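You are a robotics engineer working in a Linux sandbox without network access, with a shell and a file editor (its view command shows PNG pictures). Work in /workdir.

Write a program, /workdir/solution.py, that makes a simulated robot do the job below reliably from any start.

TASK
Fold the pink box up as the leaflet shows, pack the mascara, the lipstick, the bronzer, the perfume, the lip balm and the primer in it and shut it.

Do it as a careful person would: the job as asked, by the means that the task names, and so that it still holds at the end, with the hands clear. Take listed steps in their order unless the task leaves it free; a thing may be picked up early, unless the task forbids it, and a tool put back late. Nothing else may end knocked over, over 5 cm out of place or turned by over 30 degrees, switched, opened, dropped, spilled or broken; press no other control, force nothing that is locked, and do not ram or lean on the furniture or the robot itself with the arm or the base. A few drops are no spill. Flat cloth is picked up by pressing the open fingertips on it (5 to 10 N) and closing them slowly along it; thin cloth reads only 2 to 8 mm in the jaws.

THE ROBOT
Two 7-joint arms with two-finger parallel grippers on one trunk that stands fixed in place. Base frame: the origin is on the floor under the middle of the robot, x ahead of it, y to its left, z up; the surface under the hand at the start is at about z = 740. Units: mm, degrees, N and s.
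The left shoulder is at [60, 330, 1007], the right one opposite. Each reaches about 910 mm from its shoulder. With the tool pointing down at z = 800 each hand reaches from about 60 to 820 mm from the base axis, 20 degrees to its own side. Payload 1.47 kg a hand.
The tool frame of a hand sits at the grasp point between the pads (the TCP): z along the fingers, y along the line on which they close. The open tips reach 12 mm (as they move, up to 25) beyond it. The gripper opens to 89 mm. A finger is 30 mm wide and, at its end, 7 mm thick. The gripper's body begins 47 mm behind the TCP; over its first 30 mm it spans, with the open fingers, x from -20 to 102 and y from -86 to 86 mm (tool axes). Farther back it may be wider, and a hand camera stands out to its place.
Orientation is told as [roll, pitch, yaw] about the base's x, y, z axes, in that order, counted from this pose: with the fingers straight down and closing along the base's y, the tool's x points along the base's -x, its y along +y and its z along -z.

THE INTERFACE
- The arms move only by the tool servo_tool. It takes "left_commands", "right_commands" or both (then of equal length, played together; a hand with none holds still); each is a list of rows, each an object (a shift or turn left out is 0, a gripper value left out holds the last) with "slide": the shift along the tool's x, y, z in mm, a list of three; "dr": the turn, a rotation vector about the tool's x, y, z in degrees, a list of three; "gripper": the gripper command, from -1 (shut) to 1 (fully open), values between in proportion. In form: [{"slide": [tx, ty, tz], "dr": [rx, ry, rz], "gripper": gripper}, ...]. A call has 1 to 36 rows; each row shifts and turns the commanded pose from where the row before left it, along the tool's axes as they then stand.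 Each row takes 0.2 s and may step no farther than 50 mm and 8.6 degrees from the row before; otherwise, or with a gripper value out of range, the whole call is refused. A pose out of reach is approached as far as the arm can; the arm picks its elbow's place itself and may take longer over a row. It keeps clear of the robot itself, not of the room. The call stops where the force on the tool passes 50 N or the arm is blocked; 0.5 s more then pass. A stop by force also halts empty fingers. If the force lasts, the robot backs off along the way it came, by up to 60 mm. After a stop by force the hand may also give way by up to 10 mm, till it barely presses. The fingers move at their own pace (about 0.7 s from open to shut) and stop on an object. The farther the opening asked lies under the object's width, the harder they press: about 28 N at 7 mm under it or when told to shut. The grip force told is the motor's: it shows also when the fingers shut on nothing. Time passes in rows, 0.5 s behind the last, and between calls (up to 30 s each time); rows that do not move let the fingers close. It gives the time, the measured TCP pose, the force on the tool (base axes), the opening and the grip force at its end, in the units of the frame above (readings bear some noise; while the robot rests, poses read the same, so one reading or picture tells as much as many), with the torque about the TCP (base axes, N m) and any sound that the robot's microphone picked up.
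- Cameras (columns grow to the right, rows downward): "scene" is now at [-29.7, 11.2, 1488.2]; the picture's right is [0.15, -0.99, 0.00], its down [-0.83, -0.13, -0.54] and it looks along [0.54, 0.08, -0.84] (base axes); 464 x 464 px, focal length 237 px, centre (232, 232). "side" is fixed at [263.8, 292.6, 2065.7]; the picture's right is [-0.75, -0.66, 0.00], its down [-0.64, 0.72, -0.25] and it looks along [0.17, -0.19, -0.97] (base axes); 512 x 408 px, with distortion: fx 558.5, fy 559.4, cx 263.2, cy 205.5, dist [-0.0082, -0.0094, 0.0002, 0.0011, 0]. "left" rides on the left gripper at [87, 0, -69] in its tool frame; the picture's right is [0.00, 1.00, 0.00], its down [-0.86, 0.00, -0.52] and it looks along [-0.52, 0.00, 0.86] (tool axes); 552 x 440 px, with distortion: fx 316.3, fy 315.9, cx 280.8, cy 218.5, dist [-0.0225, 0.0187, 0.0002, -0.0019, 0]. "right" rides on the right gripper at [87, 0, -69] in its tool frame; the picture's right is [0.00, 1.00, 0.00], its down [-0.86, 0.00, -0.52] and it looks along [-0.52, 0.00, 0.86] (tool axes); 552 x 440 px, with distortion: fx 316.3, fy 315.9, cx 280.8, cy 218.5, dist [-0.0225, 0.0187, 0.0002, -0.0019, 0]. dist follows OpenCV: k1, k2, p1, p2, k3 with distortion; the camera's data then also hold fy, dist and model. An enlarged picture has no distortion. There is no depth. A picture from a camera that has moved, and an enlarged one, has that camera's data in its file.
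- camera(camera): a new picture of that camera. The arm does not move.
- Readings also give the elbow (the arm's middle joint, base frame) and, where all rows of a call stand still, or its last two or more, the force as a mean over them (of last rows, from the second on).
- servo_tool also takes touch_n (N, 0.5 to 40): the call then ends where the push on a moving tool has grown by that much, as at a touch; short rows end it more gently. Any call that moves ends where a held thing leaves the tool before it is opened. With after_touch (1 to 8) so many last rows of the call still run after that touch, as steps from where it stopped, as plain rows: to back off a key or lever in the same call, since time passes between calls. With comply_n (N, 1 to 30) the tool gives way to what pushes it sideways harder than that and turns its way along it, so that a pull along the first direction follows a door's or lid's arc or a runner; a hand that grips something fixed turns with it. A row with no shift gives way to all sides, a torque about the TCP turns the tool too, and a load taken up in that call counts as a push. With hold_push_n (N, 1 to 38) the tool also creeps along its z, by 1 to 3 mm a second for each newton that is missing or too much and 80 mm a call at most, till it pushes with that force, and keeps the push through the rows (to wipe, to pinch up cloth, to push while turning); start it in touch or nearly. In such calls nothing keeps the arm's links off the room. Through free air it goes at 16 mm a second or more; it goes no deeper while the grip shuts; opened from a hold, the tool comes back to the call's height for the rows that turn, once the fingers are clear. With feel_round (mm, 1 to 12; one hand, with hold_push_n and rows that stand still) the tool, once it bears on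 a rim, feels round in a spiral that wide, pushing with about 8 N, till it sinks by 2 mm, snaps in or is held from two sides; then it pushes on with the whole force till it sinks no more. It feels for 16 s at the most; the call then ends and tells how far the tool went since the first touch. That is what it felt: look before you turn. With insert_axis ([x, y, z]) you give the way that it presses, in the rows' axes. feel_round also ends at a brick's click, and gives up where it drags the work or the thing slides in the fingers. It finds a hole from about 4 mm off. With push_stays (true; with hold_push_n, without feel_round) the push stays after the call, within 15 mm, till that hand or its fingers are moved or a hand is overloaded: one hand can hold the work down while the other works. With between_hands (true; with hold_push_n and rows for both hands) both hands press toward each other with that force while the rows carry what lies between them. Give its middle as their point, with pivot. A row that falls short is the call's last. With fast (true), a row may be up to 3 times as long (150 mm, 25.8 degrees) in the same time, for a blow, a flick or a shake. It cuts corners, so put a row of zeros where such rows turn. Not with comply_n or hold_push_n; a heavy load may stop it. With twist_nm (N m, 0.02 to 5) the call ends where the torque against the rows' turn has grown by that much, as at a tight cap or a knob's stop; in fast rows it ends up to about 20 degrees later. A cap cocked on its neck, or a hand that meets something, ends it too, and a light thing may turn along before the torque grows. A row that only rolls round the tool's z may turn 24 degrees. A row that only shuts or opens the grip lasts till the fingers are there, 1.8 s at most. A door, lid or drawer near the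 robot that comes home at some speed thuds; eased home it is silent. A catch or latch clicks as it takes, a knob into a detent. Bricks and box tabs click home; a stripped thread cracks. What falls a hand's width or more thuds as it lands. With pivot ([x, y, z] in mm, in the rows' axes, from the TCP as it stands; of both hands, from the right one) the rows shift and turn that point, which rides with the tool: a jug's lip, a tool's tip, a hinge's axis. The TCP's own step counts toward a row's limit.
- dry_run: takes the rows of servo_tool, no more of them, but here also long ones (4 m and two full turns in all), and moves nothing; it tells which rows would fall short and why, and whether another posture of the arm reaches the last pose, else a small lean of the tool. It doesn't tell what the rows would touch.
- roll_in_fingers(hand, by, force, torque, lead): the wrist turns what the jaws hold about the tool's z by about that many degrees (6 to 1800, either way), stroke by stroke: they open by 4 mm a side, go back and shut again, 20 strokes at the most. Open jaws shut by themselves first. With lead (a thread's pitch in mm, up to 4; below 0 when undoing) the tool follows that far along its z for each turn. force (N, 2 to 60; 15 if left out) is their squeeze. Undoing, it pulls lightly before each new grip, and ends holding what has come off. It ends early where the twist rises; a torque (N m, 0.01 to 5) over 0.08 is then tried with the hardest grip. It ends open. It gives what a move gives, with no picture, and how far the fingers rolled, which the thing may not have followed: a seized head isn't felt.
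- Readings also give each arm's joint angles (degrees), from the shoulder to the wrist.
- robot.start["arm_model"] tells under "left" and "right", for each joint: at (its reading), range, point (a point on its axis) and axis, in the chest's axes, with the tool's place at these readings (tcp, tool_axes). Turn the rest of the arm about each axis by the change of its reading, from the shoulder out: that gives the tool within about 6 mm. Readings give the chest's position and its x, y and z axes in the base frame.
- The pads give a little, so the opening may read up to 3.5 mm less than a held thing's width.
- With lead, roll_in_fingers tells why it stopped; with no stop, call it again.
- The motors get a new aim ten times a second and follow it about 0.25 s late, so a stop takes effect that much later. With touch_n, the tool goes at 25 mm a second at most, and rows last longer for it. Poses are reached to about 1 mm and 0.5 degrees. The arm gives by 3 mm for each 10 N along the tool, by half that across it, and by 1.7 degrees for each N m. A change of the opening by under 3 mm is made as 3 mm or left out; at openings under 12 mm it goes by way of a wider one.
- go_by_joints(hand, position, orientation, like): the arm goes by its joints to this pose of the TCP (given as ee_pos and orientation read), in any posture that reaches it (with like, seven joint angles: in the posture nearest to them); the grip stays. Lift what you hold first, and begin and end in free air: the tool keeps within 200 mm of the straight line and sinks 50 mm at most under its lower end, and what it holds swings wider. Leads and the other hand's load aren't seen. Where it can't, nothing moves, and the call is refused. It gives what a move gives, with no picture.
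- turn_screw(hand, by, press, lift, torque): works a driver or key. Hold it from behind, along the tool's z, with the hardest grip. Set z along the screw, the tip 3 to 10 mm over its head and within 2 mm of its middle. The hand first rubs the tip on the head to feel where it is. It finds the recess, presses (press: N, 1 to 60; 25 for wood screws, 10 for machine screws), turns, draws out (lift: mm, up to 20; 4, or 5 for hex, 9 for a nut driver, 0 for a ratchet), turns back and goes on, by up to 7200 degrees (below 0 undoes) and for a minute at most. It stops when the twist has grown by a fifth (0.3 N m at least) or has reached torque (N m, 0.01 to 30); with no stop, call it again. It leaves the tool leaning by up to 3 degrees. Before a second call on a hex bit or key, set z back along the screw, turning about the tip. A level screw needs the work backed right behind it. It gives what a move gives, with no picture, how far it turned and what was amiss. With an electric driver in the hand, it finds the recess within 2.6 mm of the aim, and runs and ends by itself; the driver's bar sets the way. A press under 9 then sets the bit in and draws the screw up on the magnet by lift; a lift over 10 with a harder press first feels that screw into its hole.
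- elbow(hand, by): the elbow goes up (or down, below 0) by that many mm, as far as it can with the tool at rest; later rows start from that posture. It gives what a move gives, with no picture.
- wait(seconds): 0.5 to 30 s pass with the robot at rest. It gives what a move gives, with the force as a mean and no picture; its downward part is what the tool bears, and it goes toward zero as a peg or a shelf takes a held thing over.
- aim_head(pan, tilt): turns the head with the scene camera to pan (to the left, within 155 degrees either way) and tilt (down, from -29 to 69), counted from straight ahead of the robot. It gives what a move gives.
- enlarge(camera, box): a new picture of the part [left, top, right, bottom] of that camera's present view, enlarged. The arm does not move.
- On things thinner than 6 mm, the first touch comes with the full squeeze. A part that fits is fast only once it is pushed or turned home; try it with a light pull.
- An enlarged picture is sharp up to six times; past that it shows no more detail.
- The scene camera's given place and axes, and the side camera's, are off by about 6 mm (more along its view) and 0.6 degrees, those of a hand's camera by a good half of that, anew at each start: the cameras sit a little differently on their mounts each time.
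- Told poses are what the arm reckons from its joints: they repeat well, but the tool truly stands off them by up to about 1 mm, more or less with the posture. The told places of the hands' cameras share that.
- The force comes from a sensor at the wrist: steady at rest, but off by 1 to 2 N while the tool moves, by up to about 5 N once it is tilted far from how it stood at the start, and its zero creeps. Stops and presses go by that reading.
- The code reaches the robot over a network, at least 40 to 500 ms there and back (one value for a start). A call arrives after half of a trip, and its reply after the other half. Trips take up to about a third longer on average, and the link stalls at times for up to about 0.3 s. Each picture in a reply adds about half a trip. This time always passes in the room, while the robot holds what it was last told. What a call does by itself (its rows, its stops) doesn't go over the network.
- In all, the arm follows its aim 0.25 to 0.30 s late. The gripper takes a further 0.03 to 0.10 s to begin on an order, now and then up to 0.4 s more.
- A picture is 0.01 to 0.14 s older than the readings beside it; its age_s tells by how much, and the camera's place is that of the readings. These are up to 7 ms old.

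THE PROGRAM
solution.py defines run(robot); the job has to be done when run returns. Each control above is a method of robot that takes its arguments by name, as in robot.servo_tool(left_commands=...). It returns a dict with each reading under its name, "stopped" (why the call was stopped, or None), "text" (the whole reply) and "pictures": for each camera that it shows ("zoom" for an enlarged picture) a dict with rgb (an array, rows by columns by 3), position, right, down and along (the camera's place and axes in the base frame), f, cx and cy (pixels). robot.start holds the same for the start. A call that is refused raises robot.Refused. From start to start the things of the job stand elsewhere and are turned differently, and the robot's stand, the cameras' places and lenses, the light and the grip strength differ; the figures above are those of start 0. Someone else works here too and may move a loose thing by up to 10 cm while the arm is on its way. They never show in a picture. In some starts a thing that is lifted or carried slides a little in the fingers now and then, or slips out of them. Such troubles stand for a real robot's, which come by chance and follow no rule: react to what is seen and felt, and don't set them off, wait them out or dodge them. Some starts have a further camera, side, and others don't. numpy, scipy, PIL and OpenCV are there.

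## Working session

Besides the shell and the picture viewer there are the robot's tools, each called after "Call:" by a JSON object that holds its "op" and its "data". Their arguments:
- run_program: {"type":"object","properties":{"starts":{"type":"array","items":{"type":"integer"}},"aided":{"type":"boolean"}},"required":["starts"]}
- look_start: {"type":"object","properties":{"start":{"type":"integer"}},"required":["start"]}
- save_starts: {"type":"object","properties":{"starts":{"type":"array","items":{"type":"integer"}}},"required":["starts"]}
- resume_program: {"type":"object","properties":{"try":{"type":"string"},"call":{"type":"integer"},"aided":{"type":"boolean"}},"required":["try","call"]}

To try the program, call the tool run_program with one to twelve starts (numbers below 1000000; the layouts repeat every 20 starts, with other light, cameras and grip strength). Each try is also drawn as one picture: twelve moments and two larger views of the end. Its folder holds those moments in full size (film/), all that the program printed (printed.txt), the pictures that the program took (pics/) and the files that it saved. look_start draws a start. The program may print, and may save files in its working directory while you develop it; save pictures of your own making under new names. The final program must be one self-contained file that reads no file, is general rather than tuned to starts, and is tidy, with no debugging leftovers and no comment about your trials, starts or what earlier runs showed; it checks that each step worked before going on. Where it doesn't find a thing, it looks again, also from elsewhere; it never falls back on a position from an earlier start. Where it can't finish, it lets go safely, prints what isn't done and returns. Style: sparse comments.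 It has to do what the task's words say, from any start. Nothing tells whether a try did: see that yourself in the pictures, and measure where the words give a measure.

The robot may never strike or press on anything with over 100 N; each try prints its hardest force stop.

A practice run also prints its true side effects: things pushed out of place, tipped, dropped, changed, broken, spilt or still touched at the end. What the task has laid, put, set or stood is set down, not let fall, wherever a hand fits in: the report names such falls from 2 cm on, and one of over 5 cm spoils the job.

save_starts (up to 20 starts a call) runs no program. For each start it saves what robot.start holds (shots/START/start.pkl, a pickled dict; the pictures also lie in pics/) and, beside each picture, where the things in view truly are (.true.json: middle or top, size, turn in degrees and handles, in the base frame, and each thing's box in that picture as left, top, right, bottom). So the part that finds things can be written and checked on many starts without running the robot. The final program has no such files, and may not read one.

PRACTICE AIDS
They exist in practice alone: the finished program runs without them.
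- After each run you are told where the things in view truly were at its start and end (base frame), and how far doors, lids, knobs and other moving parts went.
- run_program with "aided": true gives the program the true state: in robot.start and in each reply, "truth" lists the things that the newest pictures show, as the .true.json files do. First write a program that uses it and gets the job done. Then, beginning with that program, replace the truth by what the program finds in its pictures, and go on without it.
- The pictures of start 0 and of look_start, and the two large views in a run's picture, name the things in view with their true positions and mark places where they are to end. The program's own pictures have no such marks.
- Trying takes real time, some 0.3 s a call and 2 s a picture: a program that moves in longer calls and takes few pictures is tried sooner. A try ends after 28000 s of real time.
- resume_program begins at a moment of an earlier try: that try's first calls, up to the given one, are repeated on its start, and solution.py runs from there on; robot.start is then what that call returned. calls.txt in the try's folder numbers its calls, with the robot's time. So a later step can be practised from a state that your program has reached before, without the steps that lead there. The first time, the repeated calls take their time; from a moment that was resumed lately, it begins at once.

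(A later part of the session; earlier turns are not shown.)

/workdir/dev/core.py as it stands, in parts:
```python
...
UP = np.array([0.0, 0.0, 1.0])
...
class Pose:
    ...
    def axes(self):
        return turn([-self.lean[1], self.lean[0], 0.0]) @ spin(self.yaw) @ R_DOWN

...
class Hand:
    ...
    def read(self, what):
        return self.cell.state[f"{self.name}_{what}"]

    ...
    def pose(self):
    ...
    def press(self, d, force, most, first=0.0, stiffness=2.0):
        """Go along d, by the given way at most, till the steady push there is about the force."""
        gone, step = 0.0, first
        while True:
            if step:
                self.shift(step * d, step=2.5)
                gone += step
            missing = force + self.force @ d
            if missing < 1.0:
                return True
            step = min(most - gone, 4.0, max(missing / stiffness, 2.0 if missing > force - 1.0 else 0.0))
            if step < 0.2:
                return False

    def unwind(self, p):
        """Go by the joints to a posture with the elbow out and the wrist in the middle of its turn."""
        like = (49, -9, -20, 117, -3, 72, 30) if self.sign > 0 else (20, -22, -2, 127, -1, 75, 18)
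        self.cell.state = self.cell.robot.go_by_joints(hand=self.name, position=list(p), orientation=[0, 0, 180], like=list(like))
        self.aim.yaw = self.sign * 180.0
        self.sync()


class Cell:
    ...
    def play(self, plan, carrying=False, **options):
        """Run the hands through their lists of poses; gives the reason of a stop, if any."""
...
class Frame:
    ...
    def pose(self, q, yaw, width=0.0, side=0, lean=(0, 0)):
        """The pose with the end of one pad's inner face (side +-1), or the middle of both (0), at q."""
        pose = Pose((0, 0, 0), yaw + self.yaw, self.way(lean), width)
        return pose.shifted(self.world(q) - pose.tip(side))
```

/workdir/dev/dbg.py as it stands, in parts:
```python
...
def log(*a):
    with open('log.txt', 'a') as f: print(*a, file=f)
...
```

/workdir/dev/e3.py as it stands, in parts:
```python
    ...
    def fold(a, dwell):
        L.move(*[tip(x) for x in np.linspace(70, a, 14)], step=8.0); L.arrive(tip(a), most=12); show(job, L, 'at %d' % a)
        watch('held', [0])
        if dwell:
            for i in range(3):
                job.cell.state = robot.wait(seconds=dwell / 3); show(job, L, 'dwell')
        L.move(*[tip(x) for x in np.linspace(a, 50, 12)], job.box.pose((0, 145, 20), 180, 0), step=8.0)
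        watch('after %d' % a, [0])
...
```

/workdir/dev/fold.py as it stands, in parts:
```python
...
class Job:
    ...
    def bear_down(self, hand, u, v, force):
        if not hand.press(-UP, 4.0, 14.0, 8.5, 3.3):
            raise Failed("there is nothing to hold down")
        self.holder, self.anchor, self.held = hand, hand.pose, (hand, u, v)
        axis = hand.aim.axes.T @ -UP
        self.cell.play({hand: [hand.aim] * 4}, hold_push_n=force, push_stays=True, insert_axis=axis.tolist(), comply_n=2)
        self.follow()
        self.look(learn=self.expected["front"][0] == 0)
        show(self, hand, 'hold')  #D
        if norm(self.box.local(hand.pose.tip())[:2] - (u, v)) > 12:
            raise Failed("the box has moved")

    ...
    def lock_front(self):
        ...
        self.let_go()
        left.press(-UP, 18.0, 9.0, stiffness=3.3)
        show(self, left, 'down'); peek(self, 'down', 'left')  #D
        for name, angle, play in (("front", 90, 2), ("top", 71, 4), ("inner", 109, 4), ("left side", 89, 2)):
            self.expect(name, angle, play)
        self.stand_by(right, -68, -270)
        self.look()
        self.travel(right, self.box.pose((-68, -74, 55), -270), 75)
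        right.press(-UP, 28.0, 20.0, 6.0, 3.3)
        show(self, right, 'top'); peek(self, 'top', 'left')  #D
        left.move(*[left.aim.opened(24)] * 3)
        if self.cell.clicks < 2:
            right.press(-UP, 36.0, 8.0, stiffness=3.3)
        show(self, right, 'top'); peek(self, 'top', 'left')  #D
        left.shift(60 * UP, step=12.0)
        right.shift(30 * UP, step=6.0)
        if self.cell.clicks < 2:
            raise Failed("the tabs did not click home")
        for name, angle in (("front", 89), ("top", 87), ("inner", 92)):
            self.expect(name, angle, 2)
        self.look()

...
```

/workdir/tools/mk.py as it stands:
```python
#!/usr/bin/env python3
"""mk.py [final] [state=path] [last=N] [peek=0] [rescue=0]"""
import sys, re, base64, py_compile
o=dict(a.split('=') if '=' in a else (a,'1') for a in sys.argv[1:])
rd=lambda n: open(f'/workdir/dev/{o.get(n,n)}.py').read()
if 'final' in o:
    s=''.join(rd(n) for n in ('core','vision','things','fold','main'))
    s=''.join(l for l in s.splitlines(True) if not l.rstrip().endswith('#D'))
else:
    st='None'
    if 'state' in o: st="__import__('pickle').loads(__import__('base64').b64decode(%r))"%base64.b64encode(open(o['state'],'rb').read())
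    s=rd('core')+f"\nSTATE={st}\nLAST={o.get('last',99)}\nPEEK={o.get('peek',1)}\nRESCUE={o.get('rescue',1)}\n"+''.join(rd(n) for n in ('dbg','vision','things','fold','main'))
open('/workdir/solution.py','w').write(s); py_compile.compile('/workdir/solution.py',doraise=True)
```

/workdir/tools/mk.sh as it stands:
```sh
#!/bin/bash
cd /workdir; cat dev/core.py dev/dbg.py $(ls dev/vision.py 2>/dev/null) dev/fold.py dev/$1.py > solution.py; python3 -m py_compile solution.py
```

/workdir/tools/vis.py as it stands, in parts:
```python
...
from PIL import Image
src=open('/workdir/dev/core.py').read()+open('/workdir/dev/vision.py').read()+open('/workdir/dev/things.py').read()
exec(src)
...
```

```bash
cd /workdir && cut -c1-200 runs/066_start3/log.txt
```

```text
STEP 9 the inner wall and its tabs n=138 t=242
    roll -78 l [-76.9  37.   72.6] F [-3.6  4.5  0.6] w 86.8
    SEE roll n=142 Lside=92 inner=6 top=34 front=80 [467.  225.   -0.7]
    roll -50 l [-53.6  34.6  68.4] F [-7.   5.7  2.5] w 87.6
    SEE roll n=144 Lside=92 inner=9 top=44 front=91 [469.  223.   -1.8]
    roll -30 l [-30.5  31.3  56.6] F [-3.6  5.2  3.5] w 87.6
    SEE roll n=146 Lside=92 inner=12 top=66 [470. 223.  -2.]
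    roll -21 l [-21.7  28.5  44.5] F [-5.9  6.6  8.7] w 88.4
    SEE roll n=148 Lside=92 inner=26 top=70 [470. 223.  -2.]
    roll -24 l [-20.4  26.6  33.1] F [-0.   5.2  9. ] w 88.4
    SEE roll n=150 Lside=92 inner=47 top=72 [470. 223.  -2.]
    roll -33 l [-25.6  26.8  21.5] F [4.7 5.1 7.7] w 88.9
    SEE roll n=152 Lside=92 inner=66 top=73 [468. 222.  -1.]
    roll -44 l [-32.9  28.   14.7] F [6.7 6.6 4.7] w 88.4
    SEE roll n=154 Lside=92 inner=79 top=74 [462. 221.   1.]
   # stopped in row 4 (left hand): the held thing left the tool; the commanded pose is now the measured one
    turned l [-56.8  65.6   9.8] F [ 3.9 -0.  -0.6] w 86.3
    SEE turned n=157 front=89 top=74 inner=96 Lside=90 [460.  222.    1.8]
    squeezed l [-72.5  67.   13.6] F [ 2.5  1.2 -3.2] w 9.6
    SEE squeezed n=159 inner=111 front=90 top=69 Lside=88 [457.  224.    2.2]
    down l [-64.9  66.1   8.4] F [-3.4 -0.1 13.1] w 9.1
    SEE down n=169 inner=111 front=90 top=69 Lside=88 [458. 220.   0.]
  LOOK n=173 [458.6 219.6   0.5] moved [ 4.9 -1.5  0.5] err [ 0.6 -0.4  0.1] sd [0.6 0.5 0.2] L1668 stray [0, 0, 0] Lfear=86/90
    top r [-66.9 -73.   47.1] F [-4.7 -6.9 19. ] w 0.0
    SEE top n=181  [458.  221.    0.7]
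   # heard: click, click
    top r [-66.2 -72.7  46.2] F [-3.2 -5.8 18.6] w 0.0
    SEE top n=183 inner=100 top=79 [458.  222.    1.1]
  LOOK n=188 [457.9 221.5   1.1] moved [-0.7  2.   0.6] err [-0.1 -0.5  0. ] sd [0.5 0.5 0.1] L1962 stray [0, 0, 0] top=87/80 inner=92/99 Lfear=85/90 Rfear=82/90
STEP 10 drawing the box near n=188 t=309
    pinched r [  10.1 -101.1   10.7] F [ 0.2 -0.   1.2] w 2.9
  LOOK n=199 [459.2 223.8   1.3] moved [0.9 1.  0.2] err [ 0.2 -0.2  0.2] sd [0.7 0.5 0.2] L1548 stray [0, 0, 0] top=87/80 inner=92/99
    hold r [   9.8 -101.4   10.3] F [-1.4 -2.6 26.6] w 2.9
STEP 11 the left wing n=206 t=339
  LOOK n=215 [403.5 221.2  -0.1] moved [ 1.  -3.1 -0.1] err [ 0.5 -0.8 -0.1] sd [0.5 0.6 0.1] L2106 stray [0, 0, 0] 
    hold r [189.5 -63.8   2.5] F [-6.3 -6.  26.8] w 0.0
    table l [191.1 151.6  -0.1] F [0.9 0.5 2.4] w 0.0
    edge felt 1.1 l [190.  146.6   0.4] F [-0.8 16.   3. ] w 0.0
    lifted l [189.8 135.3  26.6] F [-3.1 14.9  8.8] w 0.0
    over l [190.9  87.3   6.3] F [-1.6  3.2  5.5] w 0.0
  LOOK n=230 [404.3 221.6  -0.3] moved [-0.1 -0.5 -0.1] err [ 0.3 -0.4 -0.3] sd [0.5 0.6 0.1] L1764 stray [0, 0, 0] 
STEP 12 the right wing n=230 t=379
  LOOK n=240 [403.  218.6  -0.5] moved [-3.7 -2.4 -0.2] err [ 1.  -0.4 -0.1] sd [0.5 0.6 0.1] L2160 stray [0, 0, 0] 
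    hold l [192.9  70.8   2.5] F [-6.4  0.9 30. ] w 0.0
    table r [ 191.5 -152.     0.5] F [ 0.2 -0.2  2.1] w 0.0
    edge felt 0.5 r [ 191.4 -146.     0.8] F [ -1.9 -15.6   4.4] w 0.0
    lifted r [ 192.7 -131.8   27.6] F [ -1.5 -12.1   7.3] w 0.0
    over r [192.9 -86.3   6.1] F [ 0.8 -2.8  3.8] w 0.0
  LOOK n=256 [405.2 220.2   0. ] moved [0.8 1.1 0.2] err [ 0.2 -0.8  0. ] sd [0.6 0.6 0.1] L1872 stray [0, 0, 0] Rwing=94/90
STEP 13 the flap n=256 t=424
  LOOK n=267 [402.5 221.7   0.1] moved [-4.7 -1.7  0.2] err [ 0.5 -0.3  0.1] sd [0.5 0.6 0.2] L1620 stray [0, 0, 0] Rside=86/90 Rwing=94/90
    hold r [174.3   1.9   7.4] F [-4.5 -6.8 26.7] w 0.0
    table l [302.8   4.8   0.4] F [ 0.3 -0.6  3.1] w 0.0
    edge felt 0.0 l [296.    5.9   1.6] F [18.2  0.1 -0.2] w 0.0
    lifted l [284.8   6.4  26.4] F [12.7  3.   5.4] w 0.0
    over l [264.1   5.7  22. ] F [ 3.3 -0.3 -1.2] w 0.0
  LOOK n=282 [398.7 223.8   0.5] moved [-1.8  0.   0.1] err [ 0.7 -0.2  0.1] sd [0.5 0.6 0.1] L1992 stray [0, 0, 0] 
STEP 14 the back wall n=282 t=472
  LOOK n=294 [399.2 222.2   0.1] moved [-0.7 -4.6 -0.5] err [ 0.2 -0.8  0.1] sd [0.5 0.6 0.1] L1710 stray [0, 0, 0] top=87/79 inner=92/100 flap=48/?
    hold r [-14.3 -26.1   6.3] F [-0.9 -6.7 30.2] w 0.0
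    pinched l [247.2  50.8   9.6] F [0.  0.4 4.8] w 2.9
    arc l [232.5  50.5  78.7] F [-1.2  0.6 -1.8] w 2.9
    arc l [189.1  50.5 138.6] F [-0.2 -1.9 -2.3] w 2.9
    arc l [122.5  51.4 174.4] F [ 0.  -2.3 -4.2] w 3.1
    arc l [ 49.9  52.5 182.2] F [ 1.3  2.2 -2.5] w 3.1
    SEE arc n=302 flap=29 inner=100 top=79 back=89 [400. 223.   0.]
  LOOK n=310 [396.9 218.8   0. ] moved [-3.1 -3.9  0.2] err [ 0.9 -0.2  0. ] sd [0.5 0.6 0.2] L1698 stray [0, 0, 0] top=87/79 inner=92/100
```

```bash
cd /workdir && sed -n '170,190p' runs/066_start3/calls.txt; ls runs/066_start3/pics/*.png | head -40 | xargs -n1 basename | tr '\n' ' '; ls runs/066_start3 runs/066_start3/film
```

```text
170 287.3 s servo_tool
171 288.2 s servo_tool
172 288.4 s camera
173 292.7 s servo_tool
174 292.9 s enlarge
175 293.2 s camera
176 293.4 s camera
177 295.9 s servo_tool
178 297.0 s servo_tool
179 298.2 s servo_tool
180 299.4 s servo_tool
181 300.4 s servo_tool
182 301.6 s servo_tool
183 302.4 s servo_tool
184 302.6 s camera
185 305.0 s servo_tool
186 305.2 s camera
187 307.0 s servo_tool
188 308.7 s servo_tool
189 308.9 s enlarge
190 309.1 s camera
172_zoom.png 173_scene.png 174_left.png 175_right.png 179_left.png 182_left.png 184_left.png 186_left.png 188_left.png 190_left.png 192_left.png 196_left.png 198_left.png 209_left.png 211_zoom.png 212_left.png 213_right.png 221_left.png 224_left.png 227_zoom.png 228_left.png 229_right.png 239_zoom.png 240_left.png 241_right.png 256_zoom.png 257_left.png 258_right.png 273_zoom.png 274_left.png 275_right.png 283_zoom.png 284_left.png 285_right.png 301_zoom.png 302_left.png 303_right.png 313_zoom.png 314_left.png 315_right.png runs/066_start3:
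calls.txt
film
film.png
log.txt
looks.pkl
pics
printed.txt
solution.py
state09.pkl
state10.pkl
state11.pkl
state12.pkl
state13.pkl
state14.pkl

runs/066_start3/film:
00_242s.png
01_243s.png
02_274s.png
03_288s.png
04_305s.png
05_341s.png
06_360s.png
07_402s.png
08_424s.png
09_447s.png
10_498s.png
11_524s.png
```

View /workdir/runs/066_start3/film.png

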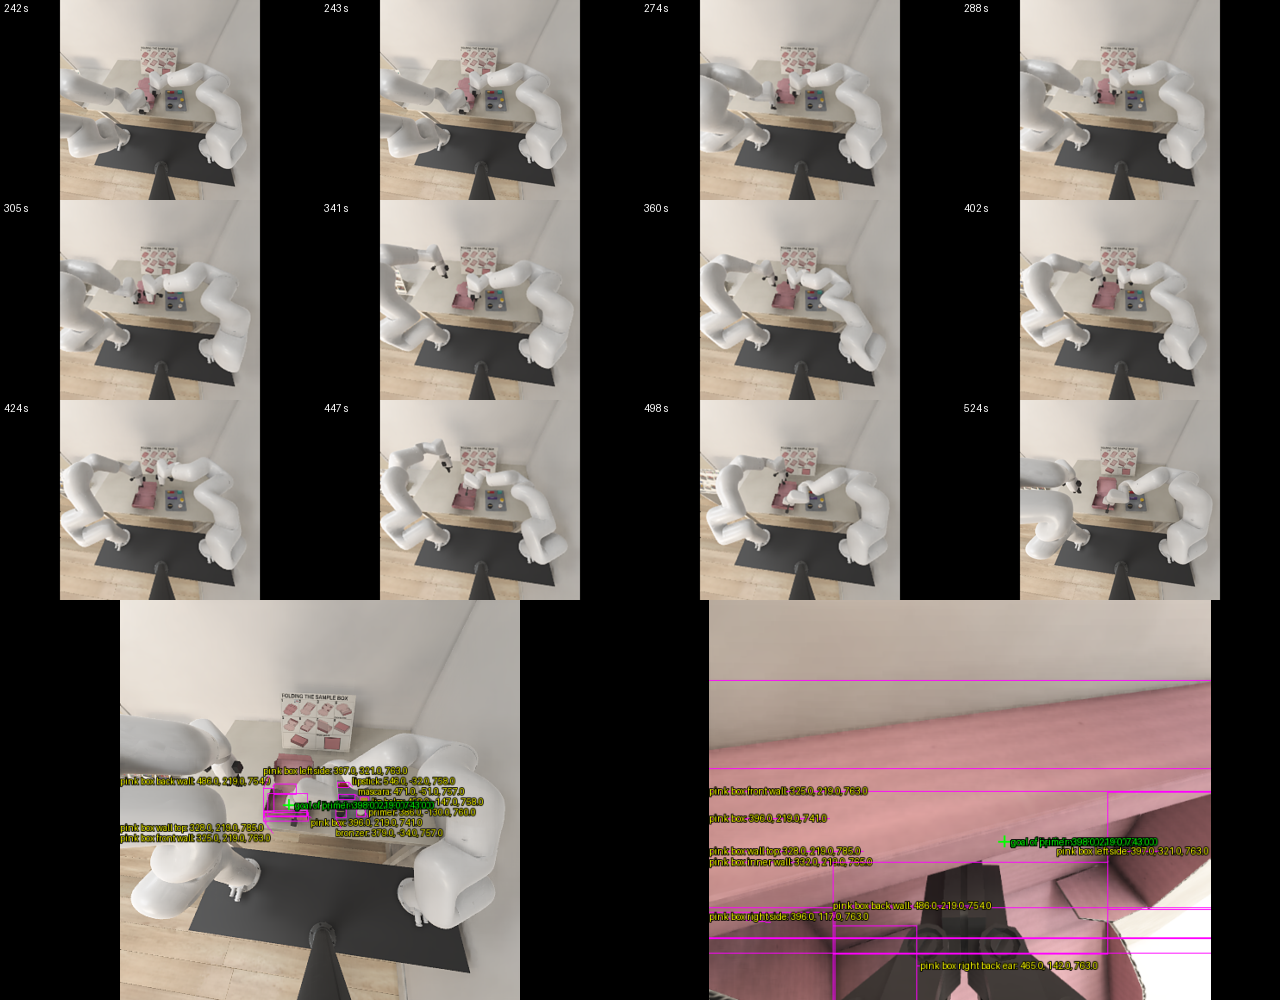

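```bash
cd /workdir && python3 - <<'EOF'
s=open('dev/core.py').read()
s=s.replace("""            missing = force + self.force @ d
""","""            missing = force + self.force @ d
            if force > 10: log('      press', self.aim.p, self.pose.p, self.force)  #D
""")
s=s.replace('''    def unwind(self, p):''','''    def keep_pressing(self, force):
        axis = self.aim.axes.T @ -UP
        self.cell.play({self: [self.aim] * 4}, hold_push_n=force, push_stays=True, insert_axis=axis.tolist(), comply_n=2)

    def unwind(self, p):''')
open('dev/core.py','w').write(s)
s=open('dev/fold.py').read()
s=s.replace("""        axis = hand.aim.axes.T @ -UP
        self.cell.play({hand: [hand.aim] * 4}, hold_push_n=force, push_stays=True, insert_axis=axis.tolist(), comply_n=2)
""","""        hand.keep_pressing(force)
""")
s=s.replace("""        right.press(-UP, 28.0, 20.0, 6.0, 3.3)
""","""        right.press(-UP, 15.0, 20.0, 6.0, 3.3)
        right.keep_pressing(32.0)
""")
s=s.replace("""        if self.cell.clicks < 2:
            right.press(-UP, 36.0, 8.0, stiffness=3.3)
""","""        right.keep_pressing(35.0)
""")
open('dev/fold.py','w').write(s)
EOF
python3 tools/mk.py state=runs/062_start3/state09.pkl last=9
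```

```text
(no output)
```

Call:
{"op": "resume_program", "data": {"try": "062_start3", "call": 138, "aided": true}}

```text
start 3: the program ran to its end; ended at 316 s after 59 calls; force stops 0; side effects: none; picture: runs/067_start3/film.png
truly, at the start (base frame, mm): pink box middle [484.0, 175.0, 741.0], turned -80.0 degrees; mascara middle [471.0, -51.0, 757.0], turned -84.0 degrees; pink box inside top [485.0, 175.0, 743.0], turned -80.0 degrees; lipstick middle [546.0, -32.0, 758.0], turned -84.0 degrees; bronzer middle [379.0, -34.0, 757.0], turned -84.0 degrees; perfume middle [555.0, -125.0, 761.0], turned -84.0 degrees; lip balm middle [458.0, -147.0, 758.0], turned -84.0 degrees; primer middle [386.0, -130.0, 760.0], turned -84.0 degrees; pink box front wall middle [392.0, 159.0, 741.0], turned to -0.0 degrees (shut 90.0, open 0.0); pink box wall top middle [367.0, 155.0, 741.0], turned to -0.0 degrees (shut 90.0, open 0.0); pink box inner wall middle [343.0, 151.0, 741.0], turned to 0.0 degrees (shut 90.0, open 0.0); pink box right front ear middle [410.0, 38.0, 741.0], turned to -0.0 degrees (shut 90.0, open 0.0); pink box right side middle [504.0, 53.0, 741.0], turned to 0.0 degrees (shut 90.0, open 0.0); pink box left front ear middle [369.0, 280.0, 741.0], turned to -0.0 degrees (shut 90.0, open 0.0); pink box back wall middle [576.0, 190.0, 741.0], turned to -0.0 degrees (shut 90.0, open 0.0); pink box left side middle [463.0, 296.0, 741.0], turned to 0.0 degrees (shut 90.0, open 0.0)
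truly, at the end (base frame, mm): pink box middle [452.0, 214.0, 742.0], turned -89.0 degrees; mascara middle [471.0, -51.0, 757.0], turned -84.0 degrees; pink box inside top [454.0, 214.0, 743.0], turned -89.0 degrees; lipstick middle [546.0, -32.0, 758.0], turned -84.0 degrees; bronzer middle [379.0, -34.0, 757.0], turned -84.0 degrees; perfume middle [555.0, -125.0, 761.0], turned -84.0 degrees; lip balm middle [458.0, -147.0, 758.0], turned -84.0 degrees; primer middle [386.0, -130.0, 760.0], turned -84.0 degrees; pink box right front ear middle [385.0, 138.0, 763.0], turned to 89.5 degrees (shut 90.0, open 0.0); pink box left front ear middle [383.0, 287.0, 763.0], turned to 89.5 degrees (shut 90.0, open 0.0); pink box wall top middle [384.0, 213.0, 785.0], turned to 89.2 degrees (shut 90.0, open 0.0); pink box right side middle [454.0, 112.0, 763.0], turned to 89.1 degrees (shut 90.0, open 0.0); pink box inner wall middle [388.0, 213.0, 764.0], turned to 89.8 degrees (shut 90.0, open 0.0); pink box front wall middle [381.0, 213.0, 763.0], turned to 89.3 degrees (shut 90.0, open 0.0); pink box left side middle [451.0, 316.0, 763.0], turned to 89.1 degrees (shut 90.0, open 0.0); pink box right back ear middle [522.0, 138.0, 763.0], turned to 89.5 degrees (shut 90.0, open 0.0)
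truly, parts that move: pink box front wall turns from 90 (shut) to 0 (open) degrees: -0 at the start, -0 to 90.6 on the way, 89.3 at the end; pink box wall top turns from 90 (shut) to 0 (open) degrees: -0 at the start, -0 to 89.2 on the way, 89.2 at the end; pink box inner wall turns from 90 (shut) to 0 (open) degrees: 0 at the start, 0 to 111.4 on the way, 89.8 at the end; pink box right front ear turns from 90 (shut) to 0 (open) degrees: -0 at the start, -0 to 90.1 on the way, 89.5 at the end; pink box right side turns from 90 (shut) to 0 (open) degrees: 0 at the start, 0 to 91.1 on the way, 89.1 at the end; pink box left front ear turns from 90 (shut) to 0 (open) degrees: -0 at the start, -0 to 90.1 on the way, 89.5 at the end; pink box back wall turns from 90 (shut) to 0 (open) degrees: -0 at the start, -0.1 to -0 on the way, -0.1 at the end; pink box left side turns from 90 (shut) to 0 (open) degrees: 0 at the start, 0 to 92.1 on the way, 89.1 at the end
```

```bash
cd /workdir && cut -c1-200 runs/067_start3/log.txt | tail -n +16
```

```text
   # stopped in row 4 (left hand): the held thing left the tool; the commanded pose is now the measured one
    turned l [-57.3  65.6   9.2] F [ 4.4  0.3 -0.6] w 86.3
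    SEE turned n=157 front=89 inner=96 top=75 Lside=90 [460.  222.    1.8]
    squeezed l [-72.7  67.4  13.9] F [ 1.7  1.8 -3.4] w 9.6
    SEE squeezed n=159 inner=111 front=90 top=69 Lside=88 [457.  224.    2.2]
      press [386.7 287.8 778.9] [386.7 287.8 778.9] [ 0.  -0.1 -0.4]
      press [386.7 287.8 774.9] [387.8 287.8 774.7] [-0.1  0.5  2.4]
      press [386.7 287.8 770.9] [388.2 287.2 773.3] [-5.6  1.6 15.3]
      press [386.7 287.8 770.1] [388.3 287.2 773.3] [-5.3  1.7 14.9]
    down l [-65.1  66.    8.3] F [-5.3  1.7 14.9] w 9.1
    SEE down n=169 inner=111 front=90 top=69 Lside=88 [457. 220.   0.]
  LOOK n=173 [458.3 219.6   0.6] moved [ 4.9 -1.5  0.6] err [ 0.3 -0.4 -0.1] sd [0.6 0.5 0.2] L1746 stray [0, 0, 0] Lfear=86/90
      press [391.1 144.9 813.5] [391.8 144.9 813.6] [0.1 0.  0. ]
      press [391.1 144.9 809.5] [392.  145.4 811.9] [-0.6 -1.4  3.6]
      press [391.1 144.9 806. ] [392.1 145.4 811.7] [-3.  -4.4 10. ]
      press [391.1 144.9 804.5] [392.3 145.5 811.6] [-3.7 -5.4 11.9]
      press [391.1 144.9 803.6] [392.3 145.6 811.5] [-2.7 -5.2 12.8]
      press [391.1 144.9 802.9] [392.3 145.6 811.4] [-2.4 -5.1 12.7]
      press [391.1 144.9 802.2] [392.5 145.5 811.5] [-2.6 -4.3 13.8]
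      press [391.1 144.9 801.8] [392.5 145.5 811.5] [-2.8 -4.4 13.8]
      press [391.1 144.9 801.5] [392.6 145.6 811.5] [-3.3 -5.2 15.8]
    top r [-66.4 -73.2  46.7] F [-2.  -2.6 28.7] w 0.0
    SEE top n=186  [458.  221.    0.7]
   # heard: click, click
    top r [-65.4 -73.2  45.2] F [-0.5 -0.7 33.8] w 0.0
    SEE top n=189 inner=92 top=87 [457.  221.    0.7]
  LOOK n=194 [452.5 213.7   1.2] moved [-5.7 -5.9  0.6] err [ 0.5 -0.3  0.1] sd [0.5 0.5 0.2] L1470 stray [0, 0, 0] Rbear=92/90
```

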